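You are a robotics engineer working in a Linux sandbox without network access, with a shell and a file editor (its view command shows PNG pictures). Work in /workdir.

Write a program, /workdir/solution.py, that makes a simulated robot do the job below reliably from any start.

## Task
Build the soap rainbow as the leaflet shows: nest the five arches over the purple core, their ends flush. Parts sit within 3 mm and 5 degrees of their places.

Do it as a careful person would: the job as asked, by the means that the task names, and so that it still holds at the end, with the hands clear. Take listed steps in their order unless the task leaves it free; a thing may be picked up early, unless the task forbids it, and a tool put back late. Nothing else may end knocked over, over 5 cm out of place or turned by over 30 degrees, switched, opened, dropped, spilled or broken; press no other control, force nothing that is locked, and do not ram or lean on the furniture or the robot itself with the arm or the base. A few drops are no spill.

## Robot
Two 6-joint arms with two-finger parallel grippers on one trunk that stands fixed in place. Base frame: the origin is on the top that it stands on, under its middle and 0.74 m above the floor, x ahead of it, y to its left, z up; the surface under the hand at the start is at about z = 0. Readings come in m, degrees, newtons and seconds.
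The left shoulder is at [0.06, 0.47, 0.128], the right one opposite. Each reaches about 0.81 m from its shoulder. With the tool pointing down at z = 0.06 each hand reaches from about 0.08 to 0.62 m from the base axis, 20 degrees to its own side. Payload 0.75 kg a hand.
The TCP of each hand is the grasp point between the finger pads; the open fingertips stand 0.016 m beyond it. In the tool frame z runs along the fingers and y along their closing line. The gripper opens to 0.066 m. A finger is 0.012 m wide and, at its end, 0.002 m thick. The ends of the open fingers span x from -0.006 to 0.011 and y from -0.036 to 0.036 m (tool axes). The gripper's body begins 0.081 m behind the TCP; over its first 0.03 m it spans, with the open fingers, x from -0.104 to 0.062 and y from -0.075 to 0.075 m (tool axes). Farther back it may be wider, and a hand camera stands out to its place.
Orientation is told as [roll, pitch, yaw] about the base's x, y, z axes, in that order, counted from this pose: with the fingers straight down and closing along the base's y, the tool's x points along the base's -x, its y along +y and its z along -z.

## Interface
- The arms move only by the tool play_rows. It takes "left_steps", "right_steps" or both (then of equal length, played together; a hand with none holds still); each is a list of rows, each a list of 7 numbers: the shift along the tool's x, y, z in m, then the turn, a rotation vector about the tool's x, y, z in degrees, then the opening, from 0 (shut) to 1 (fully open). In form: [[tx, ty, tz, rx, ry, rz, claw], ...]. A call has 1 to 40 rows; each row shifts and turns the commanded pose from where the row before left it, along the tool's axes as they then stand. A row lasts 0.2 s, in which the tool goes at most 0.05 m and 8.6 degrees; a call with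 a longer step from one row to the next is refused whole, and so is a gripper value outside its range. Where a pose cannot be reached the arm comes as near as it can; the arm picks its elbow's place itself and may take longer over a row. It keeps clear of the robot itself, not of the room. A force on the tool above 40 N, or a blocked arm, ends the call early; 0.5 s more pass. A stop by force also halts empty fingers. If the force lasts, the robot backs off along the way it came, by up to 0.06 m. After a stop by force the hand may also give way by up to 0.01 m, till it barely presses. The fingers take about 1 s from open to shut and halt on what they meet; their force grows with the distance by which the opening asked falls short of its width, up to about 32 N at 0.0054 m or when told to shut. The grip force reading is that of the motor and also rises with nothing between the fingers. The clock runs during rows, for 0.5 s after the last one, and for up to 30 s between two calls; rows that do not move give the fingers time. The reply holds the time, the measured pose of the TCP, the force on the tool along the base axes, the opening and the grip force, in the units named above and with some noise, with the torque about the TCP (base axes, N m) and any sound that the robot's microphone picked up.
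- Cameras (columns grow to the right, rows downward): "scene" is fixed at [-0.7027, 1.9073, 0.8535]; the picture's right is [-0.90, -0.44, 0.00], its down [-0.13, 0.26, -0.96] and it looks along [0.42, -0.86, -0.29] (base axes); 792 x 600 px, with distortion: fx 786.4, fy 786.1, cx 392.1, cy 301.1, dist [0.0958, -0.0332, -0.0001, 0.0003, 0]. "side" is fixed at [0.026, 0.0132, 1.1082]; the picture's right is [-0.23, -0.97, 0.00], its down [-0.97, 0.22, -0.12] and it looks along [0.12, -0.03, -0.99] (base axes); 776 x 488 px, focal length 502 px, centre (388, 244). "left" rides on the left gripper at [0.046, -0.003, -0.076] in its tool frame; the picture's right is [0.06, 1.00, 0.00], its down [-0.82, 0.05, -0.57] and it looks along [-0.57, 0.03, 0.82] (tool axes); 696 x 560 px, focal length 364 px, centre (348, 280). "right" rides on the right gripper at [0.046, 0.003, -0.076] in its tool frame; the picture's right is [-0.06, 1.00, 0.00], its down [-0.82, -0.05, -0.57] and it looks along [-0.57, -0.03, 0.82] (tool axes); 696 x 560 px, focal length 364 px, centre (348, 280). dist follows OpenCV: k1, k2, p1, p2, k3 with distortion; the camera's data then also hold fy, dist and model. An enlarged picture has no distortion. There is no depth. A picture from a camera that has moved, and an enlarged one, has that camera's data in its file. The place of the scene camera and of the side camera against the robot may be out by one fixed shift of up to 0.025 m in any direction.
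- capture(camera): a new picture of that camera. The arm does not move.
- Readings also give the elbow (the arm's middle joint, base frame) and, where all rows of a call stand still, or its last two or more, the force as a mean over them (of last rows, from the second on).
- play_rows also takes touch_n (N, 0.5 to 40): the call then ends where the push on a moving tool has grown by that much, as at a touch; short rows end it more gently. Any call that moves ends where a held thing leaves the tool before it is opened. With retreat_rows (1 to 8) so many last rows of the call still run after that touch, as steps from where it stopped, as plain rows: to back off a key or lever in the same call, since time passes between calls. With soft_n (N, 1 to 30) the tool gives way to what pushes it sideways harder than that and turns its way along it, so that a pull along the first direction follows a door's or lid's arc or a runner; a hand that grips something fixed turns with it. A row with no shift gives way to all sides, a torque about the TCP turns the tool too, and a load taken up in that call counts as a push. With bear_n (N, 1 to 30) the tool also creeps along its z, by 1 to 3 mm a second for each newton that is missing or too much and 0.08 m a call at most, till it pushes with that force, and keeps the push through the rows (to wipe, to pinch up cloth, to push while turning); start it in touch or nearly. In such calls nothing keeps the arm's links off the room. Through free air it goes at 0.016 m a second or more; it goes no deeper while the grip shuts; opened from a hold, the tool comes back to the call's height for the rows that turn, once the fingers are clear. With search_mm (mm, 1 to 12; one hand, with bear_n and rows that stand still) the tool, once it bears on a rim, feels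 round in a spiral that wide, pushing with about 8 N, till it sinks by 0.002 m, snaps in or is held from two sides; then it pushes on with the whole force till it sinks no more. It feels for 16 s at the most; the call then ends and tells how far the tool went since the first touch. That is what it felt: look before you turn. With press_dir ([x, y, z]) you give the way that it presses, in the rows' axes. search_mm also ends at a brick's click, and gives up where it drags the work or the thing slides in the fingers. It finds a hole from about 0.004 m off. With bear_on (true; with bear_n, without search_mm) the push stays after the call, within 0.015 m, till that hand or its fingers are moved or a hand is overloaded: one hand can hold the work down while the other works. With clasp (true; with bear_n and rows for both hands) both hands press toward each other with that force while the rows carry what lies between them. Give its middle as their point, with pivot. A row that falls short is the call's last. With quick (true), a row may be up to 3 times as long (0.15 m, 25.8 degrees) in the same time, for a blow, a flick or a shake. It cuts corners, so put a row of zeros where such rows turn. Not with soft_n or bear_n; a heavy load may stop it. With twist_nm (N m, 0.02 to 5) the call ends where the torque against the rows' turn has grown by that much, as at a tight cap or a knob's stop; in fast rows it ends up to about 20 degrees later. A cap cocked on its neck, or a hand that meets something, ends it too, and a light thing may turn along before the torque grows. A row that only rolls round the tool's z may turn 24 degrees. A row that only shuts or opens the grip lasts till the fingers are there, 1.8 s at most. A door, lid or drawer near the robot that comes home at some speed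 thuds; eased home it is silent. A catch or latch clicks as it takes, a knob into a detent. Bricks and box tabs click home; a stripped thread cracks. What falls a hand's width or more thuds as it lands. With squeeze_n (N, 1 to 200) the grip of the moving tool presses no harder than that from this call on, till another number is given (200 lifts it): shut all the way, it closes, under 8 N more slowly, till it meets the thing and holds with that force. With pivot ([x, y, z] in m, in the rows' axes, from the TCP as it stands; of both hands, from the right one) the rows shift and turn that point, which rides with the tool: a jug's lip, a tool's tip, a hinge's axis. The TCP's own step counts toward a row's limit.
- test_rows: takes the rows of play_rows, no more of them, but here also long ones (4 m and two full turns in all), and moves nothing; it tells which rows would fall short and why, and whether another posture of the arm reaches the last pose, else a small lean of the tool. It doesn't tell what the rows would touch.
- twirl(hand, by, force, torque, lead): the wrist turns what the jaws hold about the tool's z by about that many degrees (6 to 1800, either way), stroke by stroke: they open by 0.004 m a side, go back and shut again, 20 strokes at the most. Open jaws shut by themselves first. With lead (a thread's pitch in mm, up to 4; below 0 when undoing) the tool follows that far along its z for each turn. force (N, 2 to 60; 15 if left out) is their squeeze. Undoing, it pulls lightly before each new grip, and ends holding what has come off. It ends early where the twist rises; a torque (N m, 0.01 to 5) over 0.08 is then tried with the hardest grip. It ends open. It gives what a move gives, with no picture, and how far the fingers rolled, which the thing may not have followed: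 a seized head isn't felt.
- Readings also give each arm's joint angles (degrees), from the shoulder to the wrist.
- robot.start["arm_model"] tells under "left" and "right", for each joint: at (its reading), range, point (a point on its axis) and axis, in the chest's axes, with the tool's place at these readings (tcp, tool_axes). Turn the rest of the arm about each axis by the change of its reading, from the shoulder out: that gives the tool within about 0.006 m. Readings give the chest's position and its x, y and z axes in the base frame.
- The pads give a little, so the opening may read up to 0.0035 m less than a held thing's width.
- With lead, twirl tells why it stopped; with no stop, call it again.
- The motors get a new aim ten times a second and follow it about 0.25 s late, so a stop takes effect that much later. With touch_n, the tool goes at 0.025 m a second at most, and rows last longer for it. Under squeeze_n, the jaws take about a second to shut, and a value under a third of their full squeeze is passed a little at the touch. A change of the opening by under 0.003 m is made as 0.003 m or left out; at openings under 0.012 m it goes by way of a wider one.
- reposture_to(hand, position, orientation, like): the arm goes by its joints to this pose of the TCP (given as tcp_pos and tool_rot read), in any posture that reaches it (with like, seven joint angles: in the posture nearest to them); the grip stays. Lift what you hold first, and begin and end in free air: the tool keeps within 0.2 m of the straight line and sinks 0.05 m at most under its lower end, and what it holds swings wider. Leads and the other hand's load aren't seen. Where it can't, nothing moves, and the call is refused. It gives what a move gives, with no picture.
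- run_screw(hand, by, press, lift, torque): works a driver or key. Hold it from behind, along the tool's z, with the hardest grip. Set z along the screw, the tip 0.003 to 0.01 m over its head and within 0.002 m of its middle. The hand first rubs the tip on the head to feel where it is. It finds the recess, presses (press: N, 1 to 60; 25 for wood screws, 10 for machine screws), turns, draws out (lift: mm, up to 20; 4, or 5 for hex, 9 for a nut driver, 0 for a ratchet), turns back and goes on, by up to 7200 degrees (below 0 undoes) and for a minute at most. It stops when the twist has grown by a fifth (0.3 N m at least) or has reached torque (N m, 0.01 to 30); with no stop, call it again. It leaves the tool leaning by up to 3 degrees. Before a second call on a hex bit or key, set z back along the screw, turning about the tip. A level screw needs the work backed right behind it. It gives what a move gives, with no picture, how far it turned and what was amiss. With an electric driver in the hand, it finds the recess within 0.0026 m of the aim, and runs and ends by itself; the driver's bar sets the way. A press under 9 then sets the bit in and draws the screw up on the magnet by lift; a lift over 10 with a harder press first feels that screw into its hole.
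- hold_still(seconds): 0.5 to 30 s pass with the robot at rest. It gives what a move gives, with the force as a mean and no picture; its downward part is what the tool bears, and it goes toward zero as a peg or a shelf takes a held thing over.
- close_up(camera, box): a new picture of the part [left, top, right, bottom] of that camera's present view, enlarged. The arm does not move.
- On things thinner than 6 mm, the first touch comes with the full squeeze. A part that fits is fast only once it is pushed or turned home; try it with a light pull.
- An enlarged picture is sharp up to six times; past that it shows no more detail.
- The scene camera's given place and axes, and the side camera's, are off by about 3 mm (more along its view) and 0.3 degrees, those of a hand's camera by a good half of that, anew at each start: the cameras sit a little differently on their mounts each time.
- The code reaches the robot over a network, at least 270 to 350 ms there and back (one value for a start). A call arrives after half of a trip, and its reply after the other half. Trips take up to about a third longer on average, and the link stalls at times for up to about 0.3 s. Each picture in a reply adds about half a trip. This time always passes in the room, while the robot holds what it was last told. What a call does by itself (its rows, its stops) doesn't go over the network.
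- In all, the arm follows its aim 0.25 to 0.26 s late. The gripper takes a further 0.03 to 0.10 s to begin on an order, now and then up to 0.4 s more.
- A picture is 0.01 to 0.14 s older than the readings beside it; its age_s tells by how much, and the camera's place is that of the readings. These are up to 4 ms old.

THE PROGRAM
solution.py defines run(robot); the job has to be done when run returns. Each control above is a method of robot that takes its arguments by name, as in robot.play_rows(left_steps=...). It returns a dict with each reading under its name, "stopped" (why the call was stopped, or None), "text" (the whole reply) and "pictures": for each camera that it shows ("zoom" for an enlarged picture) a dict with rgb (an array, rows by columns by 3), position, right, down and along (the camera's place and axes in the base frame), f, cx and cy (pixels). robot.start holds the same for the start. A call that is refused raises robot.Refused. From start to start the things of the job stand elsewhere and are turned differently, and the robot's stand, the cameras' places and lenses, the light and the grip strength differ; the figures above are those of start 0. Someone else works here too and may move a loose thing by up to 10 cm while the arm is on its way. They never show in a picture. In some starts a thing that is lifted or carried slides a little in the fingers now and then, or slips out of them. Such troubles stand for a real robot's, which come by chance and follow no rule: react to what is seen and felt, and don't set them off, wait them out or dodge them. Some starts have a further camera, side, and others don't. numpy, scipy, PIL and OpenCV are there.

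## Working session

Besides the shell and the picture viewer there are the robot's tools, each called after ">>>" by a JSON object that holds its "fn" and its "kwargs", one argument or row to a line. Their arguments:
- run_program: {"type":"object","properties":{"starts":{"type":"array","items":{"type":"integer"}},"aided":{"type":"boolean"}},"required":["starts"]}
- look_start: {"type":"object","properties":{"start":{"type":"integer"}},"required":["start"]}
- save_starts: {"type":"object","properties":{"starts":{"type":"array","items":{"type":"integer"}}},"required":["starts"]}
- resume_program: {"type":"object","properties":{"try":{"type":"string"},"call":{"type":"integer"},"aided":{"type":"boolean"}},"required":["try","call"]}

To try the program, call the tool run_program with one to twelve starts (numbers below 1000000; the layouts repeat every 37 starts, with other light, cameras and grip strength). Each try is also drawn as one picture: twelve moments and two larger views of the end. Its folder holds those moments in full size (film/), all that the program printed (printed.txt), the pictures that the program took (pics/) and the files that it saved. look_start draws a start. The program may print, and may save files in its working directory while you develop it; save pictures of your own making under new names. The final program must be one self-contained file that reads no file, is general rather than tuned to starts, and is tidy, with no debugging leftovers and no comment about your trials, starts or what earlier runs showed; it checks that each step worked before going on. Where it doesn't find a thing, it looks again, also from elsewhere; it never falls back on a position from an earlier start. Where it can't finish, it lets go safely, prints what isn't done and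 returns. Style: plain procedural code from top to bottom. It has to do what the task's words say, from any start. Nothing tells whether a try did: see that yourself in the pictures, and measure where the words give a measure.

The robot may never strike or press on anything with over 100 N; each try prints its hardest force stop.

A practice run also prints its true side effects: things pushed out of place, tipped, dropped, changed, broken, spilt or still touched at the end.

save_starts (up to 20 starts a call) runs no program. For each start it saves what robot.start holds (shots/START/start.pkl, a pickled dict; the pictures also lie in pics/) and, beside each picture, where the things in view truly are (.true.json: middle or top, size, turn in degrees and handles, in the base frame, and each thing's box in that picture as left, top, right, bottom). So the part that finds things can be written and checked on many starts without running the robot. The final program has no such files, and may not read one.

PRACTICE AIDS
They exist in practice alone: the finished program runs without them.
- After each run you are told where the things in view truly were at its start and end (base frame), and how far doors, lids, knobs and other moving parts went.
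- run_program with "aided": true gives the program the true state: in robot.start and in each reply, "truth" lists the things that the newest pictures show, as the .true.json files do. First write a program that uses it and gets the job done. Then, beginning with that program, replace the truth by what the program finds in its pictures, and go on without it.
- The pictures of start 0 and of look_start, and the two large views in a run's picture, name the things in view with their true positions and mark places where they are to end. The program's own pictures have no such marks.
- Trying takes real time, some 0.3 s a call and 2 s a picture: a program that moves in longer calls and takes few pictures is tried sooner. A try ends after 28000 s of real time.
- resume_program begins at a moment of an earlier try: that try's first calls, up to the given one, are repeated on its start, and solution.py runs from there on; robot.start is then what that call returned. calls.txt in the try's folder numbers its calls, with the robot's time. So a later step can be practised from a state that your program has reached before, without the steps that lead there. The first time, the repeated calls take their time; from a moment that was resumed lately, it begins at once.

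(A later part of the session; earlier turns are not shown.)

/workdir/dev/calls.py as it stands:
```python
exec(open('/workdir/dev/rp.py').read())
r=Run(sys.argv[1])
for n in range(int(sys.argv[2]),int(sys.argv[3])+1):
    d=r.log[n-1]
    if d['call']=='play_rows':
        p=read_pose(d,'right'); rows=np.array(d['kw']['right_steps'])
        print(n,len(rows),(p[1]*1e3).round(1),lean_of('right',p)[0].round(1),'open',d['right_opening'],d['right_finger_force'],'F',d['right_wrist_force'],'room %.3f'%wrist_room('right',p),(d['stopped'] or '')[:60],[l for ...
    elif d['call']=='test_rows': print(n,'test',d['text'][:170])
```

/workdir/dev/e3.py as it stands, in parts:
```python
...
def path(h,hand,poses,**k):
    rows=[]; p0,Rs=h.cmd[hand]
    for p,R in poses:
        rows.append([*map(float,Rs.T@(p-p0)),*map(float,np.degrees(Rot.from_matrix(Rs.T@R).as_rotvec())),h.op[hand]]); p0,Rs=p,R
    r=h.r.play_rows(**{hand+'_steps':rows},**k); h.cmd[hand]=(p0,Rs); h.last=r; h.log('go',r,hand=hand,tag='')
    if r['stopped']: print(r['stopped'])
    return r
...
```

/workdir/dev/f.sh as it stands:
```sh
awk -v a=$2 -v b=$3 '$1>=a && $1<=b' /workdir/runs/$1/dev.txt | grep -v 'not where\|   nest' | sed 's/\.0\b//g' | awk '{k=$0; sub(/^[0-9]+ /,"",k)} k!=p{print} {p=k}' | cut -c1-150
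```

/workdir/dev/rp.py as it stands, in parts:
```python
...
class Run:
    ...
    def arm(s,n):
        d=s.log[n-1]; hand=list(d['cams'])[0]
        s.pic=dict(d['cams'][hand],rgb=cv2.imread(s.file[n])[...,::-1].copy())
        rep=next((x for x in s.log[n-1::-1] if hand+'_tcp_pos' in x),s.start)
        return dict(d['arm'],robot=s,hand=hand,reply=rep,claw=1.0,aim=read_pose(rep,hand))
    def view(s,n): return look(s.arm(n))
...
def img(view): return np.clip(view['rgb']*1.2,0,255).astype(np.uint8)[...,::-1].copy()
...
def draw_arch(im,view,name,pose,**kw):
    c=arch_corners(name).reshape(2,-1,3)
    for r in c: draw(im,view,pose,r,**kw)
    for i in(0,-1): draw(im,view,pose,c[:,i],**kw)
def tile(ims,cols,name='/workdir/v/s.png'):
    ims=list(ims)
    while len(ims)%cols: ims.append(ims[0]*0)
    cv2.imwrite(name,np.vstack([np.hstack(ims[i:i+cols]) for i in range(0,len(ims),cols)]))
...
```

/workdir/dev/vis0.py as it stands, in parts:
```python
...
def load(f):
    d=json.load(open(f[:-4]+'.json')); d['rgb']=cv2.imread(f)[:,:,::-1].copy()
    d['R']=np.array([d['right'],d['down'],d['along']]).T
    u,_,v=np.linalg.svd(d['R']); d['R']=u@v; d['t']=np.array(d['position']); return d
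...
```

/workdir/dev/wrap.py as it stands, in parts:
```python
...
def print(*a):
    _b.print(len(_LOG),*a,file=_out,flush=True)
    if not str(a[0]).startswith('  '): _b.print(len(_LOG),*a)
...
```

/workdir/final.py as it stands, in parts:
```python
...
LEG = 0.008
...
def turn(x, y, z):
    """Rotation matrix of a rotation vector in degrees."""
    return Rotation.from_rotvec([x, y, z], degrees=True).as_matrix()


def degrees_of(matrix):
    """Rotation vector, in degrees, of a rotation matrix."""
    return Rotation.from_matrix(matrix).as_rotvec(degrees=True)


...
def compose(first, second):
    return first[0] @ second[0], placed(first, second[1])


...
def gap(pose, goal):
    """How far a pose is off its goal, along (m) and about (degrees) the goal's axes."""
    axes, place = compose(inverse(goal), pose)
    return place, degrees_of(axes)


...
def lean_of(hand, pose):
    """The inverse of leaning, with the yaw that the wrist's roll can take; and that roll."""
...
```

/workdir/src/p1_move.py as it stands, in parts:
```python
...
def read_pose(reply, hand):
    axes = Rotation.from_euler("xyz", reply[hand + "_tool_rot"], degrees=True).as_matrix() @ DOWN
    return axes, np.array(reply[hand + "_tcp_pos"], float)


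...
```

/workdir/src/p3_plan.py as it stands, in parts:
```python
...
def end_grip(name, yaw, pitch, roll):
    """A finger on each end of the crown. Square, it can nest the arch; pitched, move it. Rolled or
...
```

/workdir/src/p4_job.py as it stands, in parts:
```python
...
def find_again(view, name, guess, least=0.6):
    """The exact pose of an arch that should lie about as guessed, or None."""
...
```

>>> {"fn": "run_program", "kwargs": {
  "starts": [36,35,14],
  "aided": true
}}

```text
start 36: the program ran to its end; ended at 1711 s after 595 calls; force stops 0; side effects: none; picture: runs/025_start36/film.png
truly, at the start (base frame, m): blue soap arch middle [0.147, -0.145, 0.013], turned 42.0 degrees; green soap arch middle [0.128, -0.003, 0.017], turned 2.0 degrees; yellow soap arch middle [0.34, 0.043, 0.02], turned 6.0 degrees; orange soap arch middle [0.262, -0.28, 0.024], turned -117.0 degrees; red soap arch middle [0.234, 0.095, 0.027], turned -180.0 degrees; clamp frame middle [0.29, 0.188, 0.004], turned 0.0 degrees; rainbow leaflet middle [0.556, -0.203, 0.133], turned -75.0 degrees; rainbow mould middle [0.24, -0.1, 0.02], turned -90.0 degrees; teal letter block middle [0.315, 0.27, 0.021], turned -90.0 degrees; red letter block middle [0.315, 0.3, 0.021], turned -90.0 degrees; yellow letter block middle [0.315, 0.33, 0.021], turned -90.0 degrees; blue letter block middle [0.315, 0.36, 0.021], turned -90.0 degrees; letter rack middle [0.315, 0.36, 0.006], turned -90.0 degrees; stamp leaflet middle [0.529, 0.36, 0.133], turned -90.0 degrees; orange letter block middle [0.315, 0.39, 0.021], turned -90.0 degrees; soap stamp body middle [0.217, 0.36, 0.02], turned -90.0 degrees
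truly, at the end (base frame, m): blue soap arch middle [0.238, -0.1, 0.033], turned -91.0 degrees; green soap arch middle [0.239, -0.099, 0.037], turned -91.0 degrees; yellow soap arch middle [0.239, -0.099, 0.04], turned 90.0 degrees; orange soap arch middle [0.238, -0.1, 0.044], turned -90.0 degrees; red soap arch middle [0.239, -0.099, 0.047], turned -91.0 degrees; orange letter block middle [0.315, 0.39, 0.021], turned -90.0 degrees; purple letter block middle [0.315, 0.42, 0.021], turned -90.0 degrees; blue letter block middle [0.315, 0.36, 0.021], turned -90.0 degrees; green letter block middle [0.315, 0.45, 0.021], turned -90.0 degrees; yellow letter block middle [0.315, 0.33, 0.021], turned -90.0 degrees; soap stamp body middle [0.217, 0.36, 0.02], turned -90.0 degrees; letter rack middle [0.315, 0.36, 0.006], turned -90.0 degrees; red letter block middle [0.315, 0.3, 0.021], turned -90.0 degrees; teal letter block middle [0.315, 0.27, 0.021], turned -90.0 degrees; stamp leaflet middle [0.529, 0.36, 0.133], turned -90.0 degrees; clamp frame middle [0.29, 0.188, 0.004], turned 0.0 degrees
46 The blue arch is not where it should be; looking for it.
190 The green arch is not where it should be; looking for it.
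289 The yellow arch is not where it should be; looking for it.
358 A move was cut short: stopped in row 12 (right hand): the held thing left the tool; the commanded pose is now the measured one
360 The yellow arch is not where it should be; looking for it.
389 The orange arch is not where it should be; looking for it.
434 The orange arch is not where it should be; looking for it.
476 A move was cut short: stopped in row 6 (right hand): the held thing left the tool; the commanded pose is now the measured one
478 The orange arch is not where it should be; looking for it.
554 A move was cut short: stopped in row 4 (right hand): the held thing left the tool; the commanded pose is now the measured one
556 The red arch is not where it should be; looking for it.
594 The rainbow is built.

start 35: the program ran to its end; ended at 1910 s after 691 calls; force stops 0; side effects: none; picture: runs/025_start35/film.png
truly, at the start (base frame, m): blue soap arch middle [0.339, -0.284, 0.013], turned -21.0 degrees; green soap arch middle [0.342, -0.141, 0.017], turned -50.0 degrees; yellow soap arch middle [0.265, 0.064, 0.02], turned -145.0 degrees; orange soap arch middle [0.235, -0.264, 0.024], turned 143.0 degrees; red soap arch middle [0.135, -0.122, 0.027], turned -82.0 degrees; stamp leaflet middle [0.529, 0.36, 0.133], turned -90.0 degrees; green letter block middle [0.315, 0.45, 0.021], turned -90.0 degrees; purple letter block middle [0.315, 0.42, 0.021], turned -90.0 degrees; orange letter block middle [0.315, 0.39, 0.021], turned -90.0 degrees; blue letter block middle [0.315, 0.36, 0.021], turned -90.0 degrees; yellow letter block middle [0.315, 0.33, 0.021], turned -90.0 degrees; letter rack middle [0.315, 0.36, 0.006], turned -90.0 degrees; red letter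 block middle [0.315, 0.3, 0.021], turned -90.0 degrees; teal letter block middle [0.315, 0.27, 0.021], turned -90.0 degrees; soap stamp body middle [0.217, 0.36, 0.02], turned -90.0 degrees; clamp frame middle [0.29, 0.188, 0.004], turned 0.0 degrees
truly, at the end (base frame, m): blue soap arch middle [0.24, -0.099, 0.033], turned 90.0 degrees; green soap arch middle [0.24, -0.098, 0.037], turned -90.0 degrees; yellow soap arch middle [0.24, -0.098, 0.04], turned -90.0 degrees; orange soap arch middle [0.24, -0.098, 0.044], turned -90.0 degrees; red soap arch middle [0.241, -0.099, 0.048], turned 90.0 degrees; orange letter block middle [0.315, 0.39, 0.021], turned -90.0 degrees; purple letter block middle [0.315, 0.42, 0.021], turned -90.0 degrees; blue letter block middle [0.315, 0.36, 0.021], turned -90.0 degrees; green letter block middle [0.315, 0.45, 0.021], turned -90.0 degrees; yellow letter block middle [0.315, 0.33, 0.021], turned -90.0 degrees; soap stamp body middle [0.217, 0.36, 0.02], turned -90.0 degrees; letter rack middle [0.315, 0.36, 0.006], turned -90.0 degrees; red letter block middle [0.315, 0.3, 0.021], turned -90.0 degrees; teal letter block middle [0.315, 0.27, 0.021], turned -90.0 degrees; stamp leaflet middle [0.529, 0.36, 0.133], turned -90.0 degrees; clamp frame middle [0.29, 0.188, 0.004], turned 0.0 degrees
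44 The blue arch is not where it should be; looking for it.
162 The green arch is not where it should be; looking for it.
194 The green arch is not where it should be; looking for it.
314 The yellow arch is not where it should be; looking for it.
318 A move was cut short: out of reach
415 The orange arch is not where it should be; looking for it.
511 The red arch is not where it should be; looking for it.
554 The red arch is not where it should be; looking for it.
581 The red arch is not where it should be; looking for it.
605 The red arch is not where it should be; looking for it.
628 The red arch is not where it should be; looking for it.
690 The rainbow is built.

start 14: the program ran to its end; ended at 4274 s after 1445 calls; force stops 0; side effects: none; picture: runs/025_start14/film.png
truly, at the start (base frame, m): blue soap arch middle [0.283, -0.254, 0.013], turned -167.0 degrees; green soap arch middle [0.27, 0.09, 0.017], turned 78.0 degrees; yellow soap arch middle [0.137, -0.185, 0.02], turned 123.0 degrees; orange soap arch middle [0.247, -0.374, 0.024], turned 89.0 degrees; red soap arch middle [0.357, -0.091, 0.027], turned 48.0 degrees; stamp leaflet middle [0.529, 0.36, 0.133], turned -90.0 degrees; green letter block middle [0.315, 0.45, 0.021], turned -90.0 degrees; purple letter block middle [0.315, 0.42, 0.021], turned -90.0 degrees; orange letter block middle [0.315, 0.39, 0.021], turned -90.0 degrees; blue letter block middle [0.315, 0.36, 0.021], turned -90.0 degrees; yellow letter block middle [0.315, 0.33, 0.021], turned -90.0 degrees; letter rack middle [0.315, 0.36, 0.006], turned -90.0 degrees; red letter block middle [0.315, 0.3, 0.021], turned -90.0 degrees; teal letter block middle [0.315, 0.27, 0.021], turned -90.0 degrees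; soap stamp body middle [0.217, 0.36, 0.02], turned -90.0 degrees; rainbow leaflet middle [0.549, -0.17, 0.133], turned -87.0 degrees
truly, at the end (base frame, m): blue soap arch middle [0.24, -0.1, 0.033], turned -90.0 degrees; green soap arch middle [0.24, -0.1, 0.037], turned -90.0 degrees; yellow soap arch middle [0.24, -0.1, 0.04], turned -90.0 degrees; orange soap arch middle [0.241, -0.1, 0.044], turned 90.0 degrees; red soap arch middle [0.298, -0.328, 0.027], turned -4.0 degrees; orange letter block middle [0.315, 0.39, 0.021], turned -90.0 degrees; purple letter block middle [0.315, 0.42, 0.021], turned -90.0 degrees; blue letter block middle [0.315, 0.36, 0.021], turned -90.0 degrees; green letter block middle [0.315, 0.45, 0.021], turned -90.0 degrees; yellow letter block middle [0.315, 0.33, 0.021], turned -90.0 degrees; soap stamp body middle [0.217, 0.36, 0.02], turned -90.0 degrees; letter rack middle [0.315, 0.36, 0.006], turned -90.0 degrees; red letter block middle [0.315, 0.3, 0.021], turned -90.0 degrees; teal letter block middle [0.315, 0.27, 0.021], turned -90.0 degrees; stamp leaflet middle [0.529, 0.36, 0.133], turned -90.0 degrees; clamp frame middle [0.29, 0.188, 0.004], turned 0.0 degrees
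45 The blue arch is not where it should be; looking for it.
167 The green arch is not where it should be; looking for it.
271 The yellow arch is not where it should be; looking for it.
284 The yellow arch is not where it should be; looking for it.
297 The yellow arch is not where it should be; looking for it.
310 The yellow arch is not where it should be; looking for it.
323 The yellow arch is not where it should be; looking for it.
336 The yellow arch is not where it should be; looking for it.
349 The yellow arch is not where it should be; looking for it.
362 The yellow arch is not where it should be; looking for it.
375 The yellow arch is not where it should be; looking for it.
388 The yellow arch is not where it should be; looking for it.
401 The yellow arch is not where it should be; looking for it.
436 The yellow arch is not where it should be; looking for it.
551 The orange arch is not where it should be; looking for it.
587 The orange arch is not where it should be; looking for it.
688 The red arch is not where it should be; looking for it.
715 The red arch is not where it should be; looking for it.
765 The red arch is not where it should be; looking for it.
790 The red arch is not where it should be; looking for it.
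856 The red arch is not where it should be; looking for it.
892 The red arch is not where it should be; looking for it.
928 The red arch is not where it should be; looking for it.
965 The red arch is not where it should be; looking for it.
1001 The red arch is not where it should be; looking for it.
1037 The red arch is not where it should be; looking for it.
1073 The red arch is not where it should be; looking for it.
1110 The red arch is not where it should be; looking for it.
1146 The red arch is not where it should be; looking for it.
1182 The red arch is not where it should be; looking for it.
1218 The red arch is not where it should be; looking for it.
1254 The red arch is not where it should be; looking for it.
1290 The red arch is not where it should be; looking for it.
1327 The red arch is not where it should be; looking for it.
1363 The red arch is not where it should be; looking for it.
1399 The red arch is not where it should be; looking for it.
1435 The red arch is not where it should be; looking for it.
1444 Not done: red not nested.
```

```bash
cd /workdir; sh dev/f.sh 025_start14 268 320; echo ...; sh dev/f.sh 025_start14 395 440; echo; sh dev/f.sh 025_start14 686 935; echo; sh dev/f.sh 025_start35 510 660
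```

```text
280   any yellow ([274, -275, 9], 'yaw179 up[-0.04, -0.15, -0.99]') ([0.276, -0.275, 0.02], -7, 169)
281   grip yellow r ('move', 331, 'lean', [36, -3, 89], 'd', [-0, -0.71, -0.71], 'close', [1, 0, -0], 0.45)
284   again yellow None ([0.276, -0.275, 0.02], -7, 169)
293   any yellow ([279, -271, 16], 'yaw-3 up[0.24, 0.12, -0.96]') ([0.276, -0.275, 0.02], -7, 169)
294   grip yellow r ('move', 339, 'lean', [38, -14, 92], 'd', [-0, 0.71, -0.71], 'close', [-1, -0, -0], 0.45)
297   again yellow None ([0.276, -0.275, 0.02], -7, 169)
306   any yellow ([279, -272, 15], 'yaw-3 up[0.24, 0.11, -0.96]') ([0.276, -0.275, 0.02], -7, 169)
307   grip yellow r ('move', 347, 'lean', [38, -14, 92], 'd', [-0, 0.71, -0.71], 'close', [-1, -0, -0], 0.45)
310   again yellow None ([0.276, -0.275, 0.02], -7, 169)
319   any yellow ([279, -271, 16], 'yaw-3 up[0.24, 0.12, -0.96]') ([0.276, -0.275, 0.02], -7, 169)
320   grip yellow r ('move', 355, 'lean', [38, -14, 92], 'd', [-0, 0.71, -0.71], 'close', [-1, -0, -0], 0.45)
...
397   any yellow ([273, -280, 14], 'yaw175 up[-0.14, -0.09, -0.99]') ([0.276, -0.275, 0.02], -7, 169)
398   grip yellow r ('move', 353, 'lean', [39, -10, -92], 'd', [-0, -0.71, -0.71], 'close', [-1, -0, 0], 0.45)
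401   again yellow None ([0.276, -0.275, 0.02], -7, 169)
410   any yellow ([271, -284, 5], 'yaw-6 up[0.28, 0.04, -0.96]') ([0.276, -0.275, 0.02], -7, 169)
411   grip yellow r ('move', 420, 'lean', [1, 29, -8], 'd', [0.71, -0, -0.71], 'close', [0, -1, 0], 1)
414   again yellow ([276, -283, 13], 'yaw-5 up[0.21, 0.08, -0.97]') ([0.276, -0.275, 0.02], -7, 169)
418   again yellow ([275, -278, 13], 'yaw-4 up[0.21, 0.08, -0.97]') ([0.276, -0.275, 0.02], -7, 169)
420   again yellow ([275, -275, 13], 'yaw-4 up[0.21, 0.08, -0.97]') ([0.276, -0.275, 0.02], -7, 169)
422   again yellow ([275, -275, 14], 'yaw-4 up[0.21, 0.08, -0.97]') ([0.276, -0.275, 0.02], -7, 169)
424   held yellow ([-0.3, 0.4, -0.1], [-0, -0.1, 0.3]) 0.0444 ([0.276, -0.275, 0.02], -7, 169)
425   spot yellow (1, [260, -280, 32], 'yaw0 up[0, 0, -1]', [-0, 45, 0])
428   held yellow ([-0.1, 0, 0.1], [0.1, -0, -0]) 0.0444 ([0.263, -0.279, 0.049], -2, 174)
433   grip yellow r ('move', 331, 'lean', [45, 0, 90], 'd', [-0, 0.71, -0.71], 'close', [-1, -0, -0], 0.45)
436   again yellow None ([0.268, -0.278, 0.02], -7, 169)

697   any red None ([0.342, -0.321, 0.027], -97, 169)
711   survey {'red': [350, -322]} leaflet [504, 493, 481, 471, 458, 528]
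712   grip red r ('nest', 0, 'lean', [0, 0, 81], 'd', [-0, -0, 1], 'close', [0, 1, 0], 1)
715   again red None ([0.342, -0.321, 0.027], -97, 169)
724   any red ([345, -323, 22], 'yaw-96 up[-0.1, -0, -0.99]') ([0.342, -0.321, 0.027], -97, 169)
725   grip red r ('move', 330, 'lean', [9, 44, -4], 'd', [-0, -0.71, -0.71], 'close', [-1, -0, 0], 0.45)
728   again red ([337, -333, 13], 'yaw-96 up[-0.08, -0.01, -1]') ([0.342, -0.321, 0.027], -97, 169)
732   again red ([338, -327, 12], 'yaw-95 up[-0.09, -0.01, -1]') ([0.342, -0.321, 0.027], -97, 169)
734   again red ([338, -323, 13], 'yaw-95 up[-0.08, -0.01, -1]') ([0.342, -0.321, 0.027], -97, 169)
736   held red ([3.4, -0.7, -0], [0.4, -0.3, 1.1]) 0.0064 ([0.342, -0.323, 0.027], -99, 168)
737   spot red (4, [320, -340, 22], 'yaw-30 up[0, -1, 0]', [38, -23, 60])
740   held red ([0.3, 0.9, 3.2], [0.1, 3.6, -0.8]) 0.006 ([0.343, -0.313, 0.051], -35, 84)
745   grip red r ('move', 132, 'lean', [-45, 6, 82], 'd', [-0.26, -0.71, 0.66], 'close', [-0.9, 0, -0.4], 0.45)
748   again red ([347, -315, 17], 'yaw-28 up[0.07, -1, 0]') ([0.34, -0.317, 0.023], -32, 90)
749   grip red r ('move', 132, 'lean', [-46, 2, 82], 'd', [-0.26, -0.71, 0.66], 'close', [-0.9, 0, -0.4], 0.45)
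751   again red ([348, -315, 17], 'yaw-28 up[0.06, -1, 0.01]') ([0.34, -0.317, 0.023], -32, 90)
754   again red ([343, -313, 16], 'yaw-28 up[0.06, -1, 0]') ([0.34, -0.317, 0.023], -32, 90)
756   again red ([339, -315, 14], 'yaw-28 up[0.06, -0.99, -0.08]') ([0.34, -0.317, 0.023], -32, 90)
758   again red ([340, -313, 15], 'yaw-27 up[0.06, -1, 0]') ([0.34, -0.317, 0.023], -32, 90)
760   again red ([340, -313, 14], 'yaw-28 up[0.06, -1, -0.03]') ([0.34, -0.317, 0.023], -32, 90)
762   held red ([3.2, 1.6, -1.6], [-6.7, -0.2, -2.3]) 0.008 ([0.342, -0.317, 0.023], -32, 90)
762   spot red None
774   any red ([345, -318, 18], 'yaw150 up[-0.03, 1, 0]') ([0.343, -0.317, 0.023], -31, 90)
775   grip red r ('move', 132, 'lean', [-28, 35, 38], 'd', [-0.26, 0.71, 0.66], 'close', [0.9, -0, 0.4], 0.45)
778   again red ([347, -320, 19], 'yaw151 up[-0.08, 1, -0.04]') ([0.343, -0.317, 0.023], -31, 90)
782   again red ([344, -315, 18], 'yaw151 up[-0.07, 1, -0.04]') ([0.343, -0.317, 0.023], -31, 90)
785   again red ([343, -312, 18], 'yaw152 up[-0.07, 1, -0.04]') ([0.343, -0.317, 0.023], -31, 90)
787   held red ([1.3, -0.9, -3.6], [8.1, -2.3, 6.3]) 0.0072 ([0.343, -0.319, 0.023], -33, 91)
787   spot red None
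799   any red ([340, -328, 16], 'yaw148 up[-0.04, 1, -0.02]') ([0.343, -0.319, 0.023], -33, 90)
800   grip red r ('move', 132, 'lean', [-44, 8, 80], 'd', [0.26, 0.71, 0.66], 'close', [0.9, -0, -0.4], 0.45)
803   again red ([350, -319, 17], 'yaw150 up[-0.07, 1, 0]') ([0.343, -0.319, 0.023], -33, 90)
806   again red ([346, -316, 16], 'yaw151 up[-0.06, 1, 0]') ([0.343, -0.319, 0.023], -33, 90)
808   again red ([343, -317, 13], 'yaw150 up[-0.06, 1, -0.07]') ([0.343, -0.319, 0.023], -33, 90)
810   again red ([343, -315, 16], 'yaw151 up[-0.07, 1, -0]') ([0.343, -0.319, 0.023], -33, 90)
812   again red ([343, -317, 13], 'yaw150 up[-0.06, 1, -0.05]') ([0.343, -0.319, 0.023], -33, 90)
814   again red ([343, -315, 16], 'yaw151 up[-0.06, 1, -0]') ([0.343, -0.319, 0.023], -33, 90)
816   held red ([-1.9, -1.6, 1.6], [-3.1, -1.1, 0.5]) 0.0088 ([0.348, -0.317, 0.023], -37, 91)
817   spot red (4, [280, -320, 8], 'yaw180 up[0, 0, 1]', [40, -17, 100])
820   held red ([-2, 0.5, -4.9], [11.2, 3.7, -2.6]) 0.0068 ([0.29, -0.312, 0.05], -2, 10)
827   grip red r ('nest', 1, 'lean', [0, 0, 180], 'd', [-0, -0, 1], 'close', [0, 1, 0], 1)
830   again red ([302, -326, 28], 'yaw177 up[-0, 0.03, 1]') ([0.298, -0.328, 0.027], -4, 0)
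831   grip red r ('nest', 0, 'lean', [-2, -0, 177], 'd', [-0, -0, 1], 'close', [0, 1, 0], 1)
833   again red ([302, -326, 28], 'yaw177 up[-0, 0.03, 1]') ([0.298, -0.328, 0.027], -4, 0)
838   again red ([301, -324, 28], 'yaw178 up[-0, 0.03, 1]') ([0.298, -0.328, 0.027], -4, 0)
842   again red ([300, -322, 27], 'yaw178 up[-0.01, 0.03, 1]') ([0.298, -0.328, 0.027], -4, 0)
846   again red ([300, -322, 28], 'yaw178 up[0, 0.03, 1]') ([0.298, -0.328, 0.027], -4, 0)
850   again red ([301, -322, 28], 'yaw178 up[-0.01, 0.03, 1]') ([0.298, -0.328, 0.027], -4, 0)
854   again red ([300, -322, 28], 'yaw178 up[-0.01, 0.03, 1]') ([0.298, -0.328, 0.027], -4, 0)
865   any red ([298, -332, 24], 'yaw178 up[0, 0, 1]') ([0.298, -0.328, 0.027], -4, 0)
866   grip red r ('nest', 3, 'lean', [0, 0, -2], 'd', [-0, -0, 1], 'close', [-0, -1, 0], 1)
869   again red ([301, -328, 27], 'yaw177 up[-0, 0.04, 1]') ([0.298, -0.328, 0.027], -4, 0)
874   again red ([300, -325, 27], 'yaw178 up[0, 0.03, 1]') ([0.298, -0.328, 0.027], -4, 0)
878   again red ([299, -324, 27], 'yaw178 up[0, 0.04, 1]') ([0.298, -0.328, 0.027], -4, 0)
882   again red ([299, -323, 27], 'yaw178 up[0, 0.04, 1]') ([0.298, -0.328, 0.027], -4, 0)
886   again red ([299, -323, 27], 'yaw178 up[0, 0.03, 1]') ([0.298, -0.328, 0.027], -4, 0)
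901   any red ([301, -327, 23], 'yaw178 up[-0, 0.11, 0.99]') ([0.298, -0.328, 0.027], -4, 0)
902   grip red r ('nest', 9, 'lean', [-0, 0, -2], 'd', [-0, -0, 1], 'close', [-0, -1, 0], 1)
905   again red ([301, -328, 27], 'yaw177 up[0, 0.03, 1]') ([0.298, -0.328, 0.027], -4, 0)
910   again red ([300, -325, 27], 'yaw178 up[0, 0.03, 1]') ([0.298, -0.328, 0.027], -4, 0)
914   again red ([299, -323, 27], 'yaw178 up[0, 0.04, 1]') ([0.298, -0.328, 0.027], -4, 0)
918   again red ([299, -323, 27], 'yaw178 up[0, 0.03, 1]') ([0.298, -0.328, 0.027], -4, 0)
922   again red ([299, -323, 27], 'yaw178 up[0, 0.04, 1]') ([0.298, -0.328, 0.027], -4, 0)
926   again red ([299, -323, 27], 'yaw178 up[-0, 0.04, 1]') ([0.298, -0.328, 0.027], -4, 0)

520   any red ([249, -317, 22], 'yaw113 up[-0.19, -0.01, -0.98]') ([0.251, -0.325, 0.027], 113, 169)
521   grip red r ('move', 330, 'lean', [-26, 39, 199], 'd', [-0, 0.71, -0.71], 'close', [-1, -0, -0], 0.45)
524   again red ([246, -319, 22], 'yaw112 up[-0.19, 0, -0.98]') ([0.251, -0.325, 0.027], 113, 169)
527   again red ([247, -319, 21], 'yaw113 up[-0.19, 0, -0.98]') ([0.251, -0.325, 0.027], 113, 169)
529   again red ([248, -319, 21], 'yaw113 up[-0.19, 0, -0.98]') ([0.251, -0.325, 0.027], 113, 169)
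531   held red ([2.6, 0.2, -0.1], [-0.1, -0.7, -0.6]) 0.006 ([0.251, -0.323, 0.027], 113, 168)
532   spot red (4, [260, -380, 22], 'yaw60 up[0, 1, 0]', [-21, -40, 151])
535   held red ([0.3, -1.3, 2.3], [0.1, 2.6, 1.3]) 0.006 ([0.285, -0.4, 0.043], 61, 89)
540   grip red r ('move', 134, 'lean', [6, 45, -8], 'd', [0.26, 0.71, 0.66], 'close', [0.9, -0, -0.4], 0.45)
543   again red ([281, -405, 16], 'yaw60 up[-0.03, 1, 0.02]') ([0.282, -0.401, 0.023], 59, 90)
547   again red ([280, -404, 16], 'yaw60 up[-0.03, 1, 0.02]') ([0.282, -0.401, 0.023], 59, 90)
549   again red ([280, -403, 16], 'yaw60 up[-0.03, 1, 0.02]') ([0.282, -0.401, 0.023], 59, 90)
551   held red ([-1.7, 1.7, 0.8], [7, -0.2, -2.6]) 0.008 ([0.283, -0.403, 0.023], 58, 90)
551   spot red None
563   any red ([282, -404, 20], 'yaw58 up[0.06, 1, -0.02]') ([0.283, -0.403, 0.023], 58, 90)
564   grip red r ('move', 132, 'lean', [37, 26, -54], 'd', [-0.26, 0.71, 0.66], 'close', [0.9, -0, 0.4], 0.45)
567   again red ([280, -411, 16], 'yaw58 up[-0.05, 1, 0.03]') ([0.283, -0.403, 0.023], 58, 90)
571   again red ([280, -408, 17], 'yaw58 up[-0.04, 1, 0.03]') ([0.283, -0.403, 0.023], 58, 90)
573   again red ([277, -405, 15], 'yaw58 up[-0.03, 1, -0.09]') ([0.283, -0.403, 0.023], 58, 90)
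575   again red ([279, -411, 17], 'yaw57 up[-0.04, 1, 0.02]') ([0.283, -0.407, 0.023], 57, 90)
577   again red ([276, -409, 13], 'yaw57 up[-0.03, 1, -0.09]') ([0.283, -0.407, 0.023], 57, 90)
579   again red ([279, -415, 16], 'yaw58 up[-0.05, 1, 0.04]') ([0.283, -0.412, 0.023], 57, 90)
590   any red ([280, -413, 21], 'yaw57 up[-0.04, 1, 0.03]') ([0.283, -0.412, 0.023], 57, 90)
591   grip red r ('move', 133, 'lean', [9, 44, -11], 'd', [0.26, 0.71, 0.66], 'close', [0.9, -0, -0.4], 0.45)
594   again red ([281, -417, 15], 'yaw57 up[-0.03, 1, 0.03]') ([0.283, -0.412, 0.023], 57, 90)
598   again red ([281, -416, 16], 'yaw57 up[-0.03, 1, 0.02]') ([0.283, -0.412, 0.023], 57, 90)
600   again red ([281, -415, 16], 'yaw57 up[-0.03, 1, 0.02]') ([0.283, -0.412, 0.023], 57, 90)
602   held red ([-1.7, 1, 0.8], [5.3, 0.2, -1.8]) 0.0077 ([0.283, -0.414, 0.023], 56, 90)
602   spot red None
614   any red ([281, -415, 21], 'yaw56 up[-0.03, 1, 0.03]') ([0.283, -0.414, 0.023], 56, 90)
615   grip red r ('move', 140, 'lean', [9, 44, -12], 'd', [0.26, 0.71, 0.66], 'close', [0.9, -0, -0.4], 0.45)
618   again red ([281, -420, 15], 'yaw56 up[-0.03, 1, 0.03]') ([0.283, -0.414, 0.023], 56, 90)
621   again red ([281, -418, 16], 'yaw57 up[-0.03, 1, 0.02]') ([0.283, -0.414, 0.023], 56, 90)
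623   again red ([281, -417, 16], 'yaw57 up[-0.03, 1, 0.02]') ([0.283, -0.414, 0.023], 56, 90)
625   held red ([-0.2, 1.4, 0.4], [9.2, -1.6, -3]) 0.0083 ([0.284, -0.416, 0.023], 53, 90)
625   spot red None
637   any red ([283, -416, 20], 'yaw54 up[-0.03, 1, -0.01]') ([0.284, -0.416, 0.023], 53, 90)
638   grip red r ('move', 148, 'lean', [11, 44, -14], 'd', [0.26, 0.71, 0.66], 'close', [0.9, -0, -0.4], 0.45)
641   again red ([282, -422, 15], 'yaw54 up[-0.03, 1, 0.03]') ([0.284, -0.416, 0.023], 53, 90)
644   again red ([282, -420, 16], 'yaw54 up[-0.03, 1, 0.02]') ([0.284, -0.416, 0.023], 53, 90)
646   again red ([283, -419, 16], 'yaw54 up[-0.03, 1, 0.02]') ([0.284, -0.416, 0.023], 53, 90)
648   held red ([-1.9, -0.6, 0.8], [-0.7, 1, 0.1]) 0.0075 ([0.283, -0.417, 0.023], 54, 90)
649   spot red (8, [260, -460, 8], 'yaw0 up[0, 0, 1]', [-45, 17, -81])
652   held red ([-0.8, -0.5, -2.1], [1.9, 2.5, -1.7]) 0.007 ([0.261, -0.467, 0.05], -2, 3)
657   grip red r ('nest', 1, 'lean', [0, 0, 0], 'd', [-0, -0, 1], 'close', [0, 1, 0], 1)
660   again red ([262, -475, 29], 'yaw2 up[-0, -0.06, 1]') ([0.261, -0.466, 0.027], 2, 0)
```

```bash
cd /workdir; cat > dev/t1.py <<'E'
exec(open('/workdir/dev/rp.py').read())
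r=Run('025_start14'); ims=[]
for n in (820,833,838,842,846,850,854,874,878,882,886):
    v=r.view(n); a=r.arm(n)
    g=(turn(0,0,177),np.array([.3,-.324,LEG])); p=find_again(v,'red',g,.4)
    if p is None: continue
    gp=min((gap(v['tool'],compose(p,end_grip('red',y,0,0)['pose'])) for y in(0,180)),key=lambda g:abs(g[1][2]))
    print(n,gp[0]*1e3,gp[1],'sag',a['sag']*[1e3,1e3,1e3,1,1,1],'skew',degrees_of(a['skew']))
    if n in(838,854): im=img(v); draw_arch(im,v,'red',p); ims.append(im)
tile(ims,2)
E
python3 dev/t1.py; python3 dev/calls.py 025_start14 828 857 | cut -c1-130
```

```text
833 [   4.56    0.75 -103.03] [-0.88  0.87 -0.95] sag [ 1.31  4.12  7.32  0.9   3.07 -0.04] skew [-2.39  2.16  4.9 ]
838 [  4.     3.25 -36.01] [ 0.21 -0.29  0.37] sag [ 6.56  0.55 18.   -0.07  2.63  0.33] skew [-2.39  2.16  4.9 ]
842 [ 3.59  1.45 -4.97] [-0.07 -0.73  0.41] sag [ 4.68  0.2  18.    0.17  2.73  0.21] skew [-2.39  2.16  4.9 ]
846 [ 1.55 -0.02 -4.88] [-0.24  0.98 -0.07] sag [ 4.75  0.25 18.    0.02  2.72  0.38] skew [-2.39  2.16  4.9 ]
850 [ 1.95 -0.11 -4.74] [ 0.02 -0.5   0.11] sag [ 4.93  0.61 18.   -0.06  2.72  0.28] skew [-2.39  2.16  4.9 ]
854 [ 3.76 -0.48 -4.52] [ 0.   -0.13  0.04] sag [ 4.82  0.46 18.   -0.1   2.62  0.4 ] skew [-2.39  2.16  4.9 ]
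874 [ -1.77  -3.38 -36.3 ] [ 0.19 -0.69  0.42] sag [ 6.77  0.3  18.   -0.08  2.63  0.18] skew [-2.39  2.16  4.9 ]
878 [-0.1  -2.04 -5.33] [-0.33 -0.09  0.11] sag [ 5.09  0.75 18.    0.1   2.76  0.21] skew [-2.39  2.16  4.9 ]
882 [-0.08 -1.33 -4.67] [ 0.13 -0.04  0.46] sag [ 4.38 -0.71 18.   -0.21  2.92 -0.01] skew [-2.39  2.16  4.9 ]
886 [-0.61 -0.3  -4.96] [ 0.21 -0.25 -0.18] sag [ 5.9   0.54 18.   -0.05  2.56  0.27] skew [-2.39  2.16  4.9 ]
828 test every row is in reach
829 20 [ 283.1 -325.7  164.5] [  1.6  -2.4 174.5] open 0.066 0.1 F [-6.1, -4.6, -3.9] room 0.038  ["right joints allow a turn abou
831 test every row is in reach
832 2 [ 302.7 -323.8  163.5] [ -0.2  -2.4 173.2] open 0.066 0.1 F [-6.6, -3.3, -4.3] room 0.050  ["right joints allow a turn about
834 6 [ 304.2 -324.1  119.7] [  0.3  -3.  173.2] open 0.066 0.0 F [0.4, 1.2, 4.0] room 0.057  ["right joints allow a turn about th
835 28 [ 303.5 -327.4  107.2] [ -0.   -2.5 172.6] open 0.066 0.0 F [2.7, 0.9, -2.0] room 0.059  ["right joints allow a turn about 
836 29 [ 298.7 -323.5   96.7] [  0.6  -2.1 172.4] open 0.066 0.0 F [2.0, 2.9, -1.4] room 0.061  ["right joints allow a turn about 
837 27 [ 299.2 -325.1   97. ] [  0.6  -2.2 172.2] open 0.066 0.0 F [2.8, 2.8, -0.2] room 0.060  ["right joints allow a turn about 
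839 33 [ 295.2 -322.9   65.3] [  0.5  -2.2 172.6] open 0.066 0.0 F [2.6, 2.2, -1.6] room 0.069  ["right joints allow a turn about 
840 27 [ 297.  -321.8   65.1] [  0.6  -2.1 172.7] open 0.066 0.1 F [0.3, 1.3, -2.0] room 0.070  ["right joints allow a turn about 
841 27 [ 297.8 -322.8   65.4] [  0.5  -2.2 172.3] open 0.066 0.0 F [3.0, 1.5, -1.9] room 0.070  ["right joints allow a turn about 
843 27 [ 295.9 -321.4   65.6] [  0.3  -2.8 172.8] open 0.066 0.0 F [4.5, 1.1, -1.3] room 0.069  ["right joints allow a turn about 
844 27 [ 296.7 -320.7   64.9] [  0.8  -2.5 172.7] open 0.066 0.1 F [2.5, 1.9, -1.6] room 0.069  ["right joints allow a turn about 
845 27 [ 296.9 -321.1   65.4] [  0.3  -3.1 172.7] open 0.066 0.1 F [4.8, 1.4, -0.4] room 0.069  ["right joints allow a turn about 
847 27 [ 297.1 -320.4   64.8] [  0.6  -2.  172.6] open 0.066 0.0 F [1.1, 0.0, -1.9] room 0.071  ["right joints allow a turn about 
848 27 [ 297.1 -320.1   65.3] [  0.9  -1.9 172.9] open 0.066 0.0 F [2.8, 1.2, -1.4] room 0.070  ["right joints allow a turn about 
849 27 [ 297.1 -321.1   65.2] [  0.5  -2.  172.5] open 0.066 0.1 F [2.8, 2.0, -1.8] room 0.070  ["right joints allow a turn about 
851 27 [ 297.4 -321.6   65.6] [  0.4  -2.5 172.5] open 0.066 0.0 F [0.9, 0.1, -0.9] room 0.070  ["right joints allow a turn about 
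852 27 [ 295.  -320.7   65.4] [  0.6  -2.  173. ] open 0.066 0.0 F [-3.7, -1.9, -2.2] room 0.070  ["right joints allow a turn abou
853 27 [ 298.1 -320.6   65.2] [  0.5  -2.8 172.6] open 0.066 0.1 F [2.7, -0.9, -1.1] room 0.070  ["right joints allow a turn about
855 7 [ 298.1 -320.6   65.2] [  0.5  -2.8 172.6] open 0.066 0.0 F [2.2, 0.3, -1.3] room 0.070  ["right joints allow a turn about t
856 6 [ 297.8 -321.3  110.8] [  0.   -2.2 172.4] open 0.066 0.1 F [0.1, -1.2, -5.8] room 0.058  ["right joints allow a turn about 
857 test every row is in reach
```

View /workdir/v/s.png

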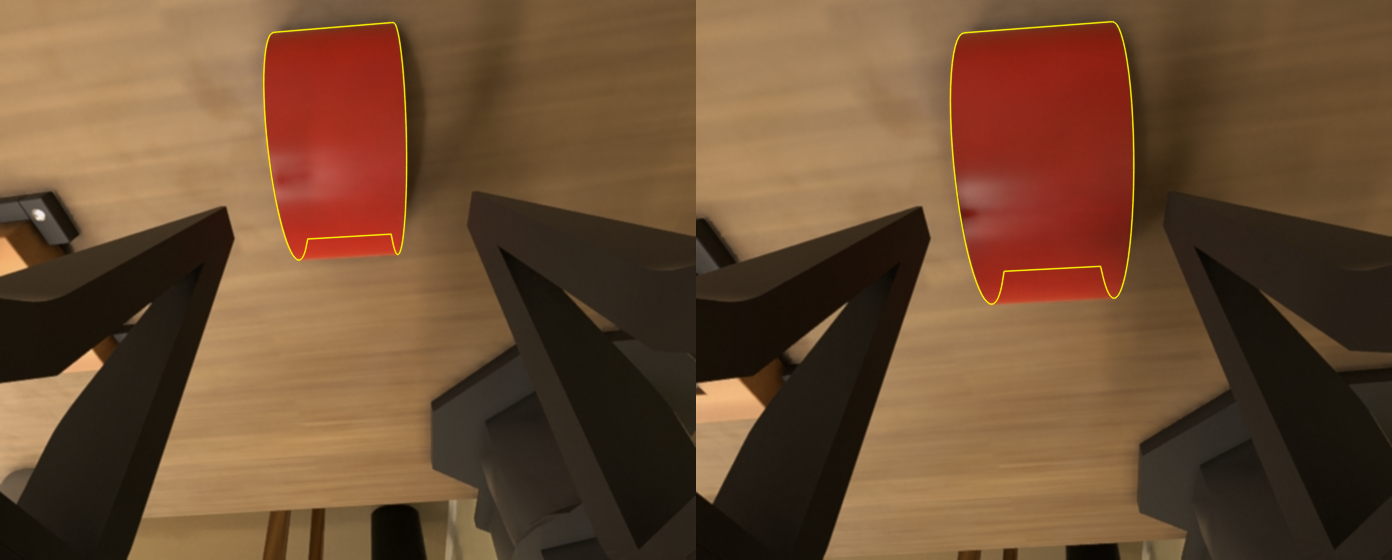

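```bash
cd /workdir; cat > dev/sag.py <<'E'
exec(open('/workdir/dev/rp.py').read())
for d in sorted(glob.glob('/workdir/runs/0*_start*')):
    if int(os.path.basename(d)[:3])<int(sys.argv[1]): continue
    try: start,log=pickle.load(open(d+'/log.pkl','rb'))
    except Exception: continue
    S=np.array([x['arm']['sag'] for x in log if x.get('call')=='capture' and 'arm' in x and 'right' in x['cams']])*[1e3,1e3,1e3,1,1,1]
    if len(S)<3: continue
    print(os.path.basename(d).ljust(12),'min',S.min(0).round().astype(int),'max',S.max(0).round().astype(int),'jump',np.diff(S[:,2]).min().round(),np.diff(S[:,2]).max().round())
E
python3 dev/sag.py 14
```

```text
014_start2   min [-3 -5 -8 -1 -1 -1] max [3 0 0 0 0 0] jump -5.0 4.0
014_start20  min [-4 -2 -8 -1 -1  0] max [3 4 0 1 1 0] jump -3.0 4.0
014_start21  min [  0  -3 -10  -1  -1   0] max [3 1 0 0 1 0] jump -5.0 5.0
014_start26  min [0 0 0 0 0 0] max [0 0 0 0 0 0] jump 0.0 0.0
014_start4   min [  0  -4 -14  -2  -1   0] max [7 0 0 0 0 0] jump -9.0 5.0
014_start7   min [-3 -4 -9 -2 -1  0] max [4 2 0 1 1 0] jump -6.0 5.0
015_start0   min [ -2  -3 -10  -1  -1   0] max [3 1 1 0 1 0] jump -8.0 6.0
015_start1   min [ -2  -6 -18  -2  -1   0] max [ 5  5 17  2  0  0] jump -8.0 29.0
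015_start2   min [-4 -3 -4 -1 -1  0] max [2 1 1 1 0 0] jump -2.0 3.0
015_start20  min [ 0 -2 -6 -1 -1  0] max [5 2 0 0 0 0] jump -4.0 4.0
015_start26  min [-3 -2 -8 -1 -1  0] max [3 2 1 0 1 0] jump -8.0 5.0
015_start3   min [  0  -3 -11  -1  -1   0] max [4 0 0 0 0 0] jump -5.0 7.0
015_start6   min [ -3  -2 -10  -1   0   0] max [2 2 1 0 0 1] jump -7.0 10.0
015_start7   min [ 0 -6 -9 -1 -1  0] max [4 0 3 0 0 0] jump -7.0 7.0
016_start10  min [-1 -1 -9 -1 -1  0] max [3 2 0 0 0 0] jump -5.0 4.0
016_start11  min [  0  -4 -10  -1   0   0] max [3 0 0 0 0 0] jump -6.0 2.0
016_start12  min [ -3  -5 -10  -1  -1   0] max [3 1 2 0 1 0] jump -7.0 8.0
016_start13  min [  0  -4 -15  -2  -1   0] max [4 0 0 0 0 0] jump -5.0 5.0
016_start14  min [ -1  -4 -13  -2  -1   0] max [2 0 0 0 0 0] jump -7.0 6.0
016_start15  min [ -3  -4 -16  -2  -1   0] max [4 3 1 1 1 0] jump -7.0 15.0
016_start16  min [ -1  -3 -14  -2  -1   0] max [3 2 0 0 0 0] jump -8.0 8.0
016_start5   min [ 0 -2 -9 -1  0  0] max [4 2 1 1 0 0] jump -4.0 6.0
016_start8   min [ -1  -5 -11  -2  -1   0] max [5 3 0 1 0 0] jump -8.0 5.0
016_start9   min [ -1  -1 -12  -2  -1   0] max [2 2 0 0 0 1] jump -8.0 4.0
017_start11  min [  0  -6 -12  -2  -1   0] max [4 0 0 0 0 0] jump -6.0 5.0
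017_start12  min [  0  -4 -11  -2  -1   0] max [4 0 0 0 1 0] jump -7.0 8.0
017_start17  min [  0  -4 -13  -2  -1   0] max [5 0 0 0 0 0] jump -5.0 7.0
017_start18  min [  0  -5 -11  -1  -1   0] max [3 0 0 0 0 0] jump -6.0 7.0
017_start19  min [-1 -1 -7 -1 -1  0] max [2 1 4 0 0 0] jump -7.0 4.0
017_start22  min [  0  -4 -15  -2  -1   0] max [4 1 0 0 0 0] jump -8.0 6.0
018_start23  min [ 0 -1 -6 -1 -1  0] max [4 1 1 0 0 0] jump -4.0 4.0
018_start24  min [  0  -5 -13  -2  -1   0] max [4 0 0 0 0 1] jump -12.0 5.0
018_start25  min [ -2  -2 -10  -1  -1   0] max [2 1 1 1 1 0] jump -8.0 8.0
018_start27  min [  0  -3 -10  -1  -1   0] max [4 2 0 0 0 0] jump -6.0 5.0
019_start28  min [ -1  -1 -10  -1  -1   0] max [2 1 0 0 1 0] jump -7.0 4.0
019_start29  min [ -1  -3 -13  -2  -1   0] max [3 3 8 1 0 0] jump -9.0 8.0
019_start30  min [ 0 -3 -6 -1 -1  0] max [4 0 3 0 0 0] jump -3.0 6.0
019_start31  min [  0  -3 -11  -2   0   0] max [2 0 0 0 0 0] jump -11.0 2.0
020_start32  min [ -1  -8 -12  -2  -1   0] max [4 0 0 0 0 0] jump -7.0 11.0
020_start33  min [ -4  -5 -15  -3  -1  -2] max [ 5 15  9  0  2  0] jump -14.0 12.0
020_start34  min [-1 -2 -8 -1 -1  0] max [4 0 1 0 0 0] jump -6.0 4.0
022_start10  min [-2 -2 -9 -1 -1  0] max [2 3 1 1 1 0] jump -5.0 8.0
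022_start35  min [  0  -9 -16  -3  -1  -1] max [7 1 3 0 0 0] jump -10.0 14.0
022_start36  min [ -3  -5 -17  -2  -1  -1] max [3 2 2 1 1 0] jump -9.0 10.0
024_start26  min [ 0 -3 -9 -1 -1  0] max [4 2 1 0 0 0] jump -7.0 3.0
025_start14  min [ -2  -4 -15  -2  -1   0] max [ 8  4 18  1  3  1] jump -9.0 11.0
025_start35  min [ -1  -3 -12  -2  -2   0] max [3 5 8 2 0 0] jump -7.0 19.0
025_start36  min [ -1  -3 -10  -1  -1   0] max [5 4 0 1 0 0] jump -6.0 8.0
```

```bash
cd /workdir; cat > dev/desync.py <<'E'
exec(open('/workdir/dev/rp.py').read())
import re
r=Run(sys.argv[1]); aim=read_pose(r.start,'right')
for n,d in enumerate(r.log,1):
    if d['call']!='play_rows' or 'right_steps' not in d['kw']: continue
    for row in d['kw']['right_steps']: aim=compose(aim,(turn(*row[3:6]),np.array(row[:3])))
    p=read_pose(d,'right'); off=(p[1]-aim[1])*1e3; rot=degrees_of(p[0]@aim[0].T)
    if int(sys.argv[2])<=n<=int(sys.argv[3]):
        print(n,len(d['kw']['right_steps']),(p[1]*1e3).round(),lean_of('right',p)[0].round(),'off',off.round(1),rot.round(1),'F',d['right_wrist_force'],[l[:200] for l in d['text'].splitlines() if not re.match(r'(clock|left_|right_|chest|right joints allow|left joints allow|truth|- )',l)][:2])
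    s,t=gap(p,aim)
    if d['stopped'] or np.linalg.norm(s)>.045 or np.linalg.norm(t)>10: aim=p
E
python3 dev/desync.py 025_start14 800 836 | cut -c1-330
```

```text
802 14 [ 384. -282.  115.] [-41.  10.  74.] off [ 3.5 -0.8  4.1] [-0.  -0.4  0.5] F [2.4, 0.3, 3.1] []
804 5 [ 383. -302.   75.] [-43.   6.  75.] off [1.8 1.9 3.2] [ 0.2 -0.   0.9] F [1.2, 1.8, 2.1] []
805 28 [ 383. -311.   66.] [-44.   6.  75.] off [ 1.9 -1.9 -1. ] [-0.5  0.1  0.7] F [3.2, 2.1, -0.7] []
807 33 [ 378. -331.   42.] [-43.   5.  76.] off [ 2.3 -1.  -2.2] [-0.4  0.1  0.7] F [3.9, 3.7, -1.4] []
809 28 [ 375. -332.   39.] [-47.   8.  76.] off [ 1.9 -1.9 -1.9] [-0.3  0.1  0.5] F [-0.9, -0.3, -1.8] []
811 28 [ 376. -330.   42.] [-44.   5.  76.] off [ 2.7 -1.1 -1.9] [-0.3 -0.   0.6] F [4.7, 2.7, -2.4] []
813 27 [ 376. -332.   40.] [-46.   7.  76.] off [ 2.4 -1.6 -1.6] [-0.4  0.1  0.7] F [0.2, 0.9, -1.7] []
815 7 [ 376. -332.   40.] [-46.   7.  76.] off [ 2.8 -1.8 -1.4] [-0.4 -0.   0.8] F [4.4, 4.2, -0.2] []
818 4 [ 374. -333.   71.] [-46.   8.  76.] off [ 0.4 -2.4 -6. ] [-0.8  0.7  0.4] F [-1.2, -0.5, -4.9] []
819 19 [ 319. -342.   52.] [ 41. -23.  96.] off [4.1 0.2 3.2] [-0.2 -0.7  1. ] F [1.1, 1.8, 3.6] []
821 31 [ 317. -342.   41.] [ 53. -19.  94.] off [2.  1.8 2. ] [0.4 1.2 0.5] F [3.4, 1.1, -4.7] ['right hand out of reach, approached as far as the arm can: row 8 (row 8: joint 6 at its end (1 is at the shoulder); short by 0.007 m and 2.0 degrees)']
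822 27 [ 317. -344.   40.] [ 53. -19.  94.] off [1.8 3.5 5. ] [0.8 2.2 0.2] F [4.3, 1.4, -3.4] ['right hand out of reach, approached as far as the arm can: row 1 (row 1: joint 6 at its end (1 is at the shoulder); short by 0.004 m and 1.0 degrees)']
823 27 [ 317. -345.   40.] [ 53. -19.  95.] off [1.3 4.2 7.6] [ 1.   3.2 -0. ] F [2.9, 1.1, -4.1] ['right hand out of reach, approached as far as the arm can: row 1 (row 1: joint 6 at its end (1 is at the shoulder); short by 0.003 m and 1.0 degrees)']
824 29 [ 317. -345.   40.] [ 53. -19.  95.] off [ 1.   4.8 22.3] [ 1.3  4.1 -0.2] F [0.1, 2.3, 3.0] ['right hand out of reach, approached as far as the arm can: row 1 (row 1: joint 6 at its end (1 is at the shoulder); short by 0.004 m and 0.0 degrees)']
825 7 [ 318. -346.   40.] [ 53. -19.  95.] off [ 1.4  4.2 22.3] [ 1.2  4.  -0.2] F [-3.1, 3.6, 2.7] []
826 7 [ 310. -380.   80.] [ 53. -18.  95.] off [ 2.   5.  19.9] [0.6 3.1 0.5] F [-0.5, 2.2, -6.6] []
829 20 [ 283. -326.  164.] [  2.  -2. 175.] off [ 7.9 -1.6 21.8] [ 0.2  3.  -0.6] F [-6.1, -4.6, -3.9] []
832 2 [ 303. -324.  164.] [ -0.  -2. 173.] off [ 5.7  2.1 20.9] [0.1 2.8 0.9] F [-6.6, -3.3, -4.3] []
834 6 [ 304. -324.  120.] [  0.  -3. 173.] off [ 7.   3.8 26.4] [0.3 2.3 0.9] F [0.4, 1.2, 4.0] []
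835 28 [ 304. -327.  107.] [ -0.  -3. 173.] off [ 6.3  0.7 21.9] [0.1 2.7 0.2] F [2.7, 0.9, -2.0] []
836 29 [ 299. -324.   97.] [  1.  -2. 172.] off [ 6.   1.6 22.1] [0.1 2.7 0.4] F [2.0, 2.9, -1.4] []
```

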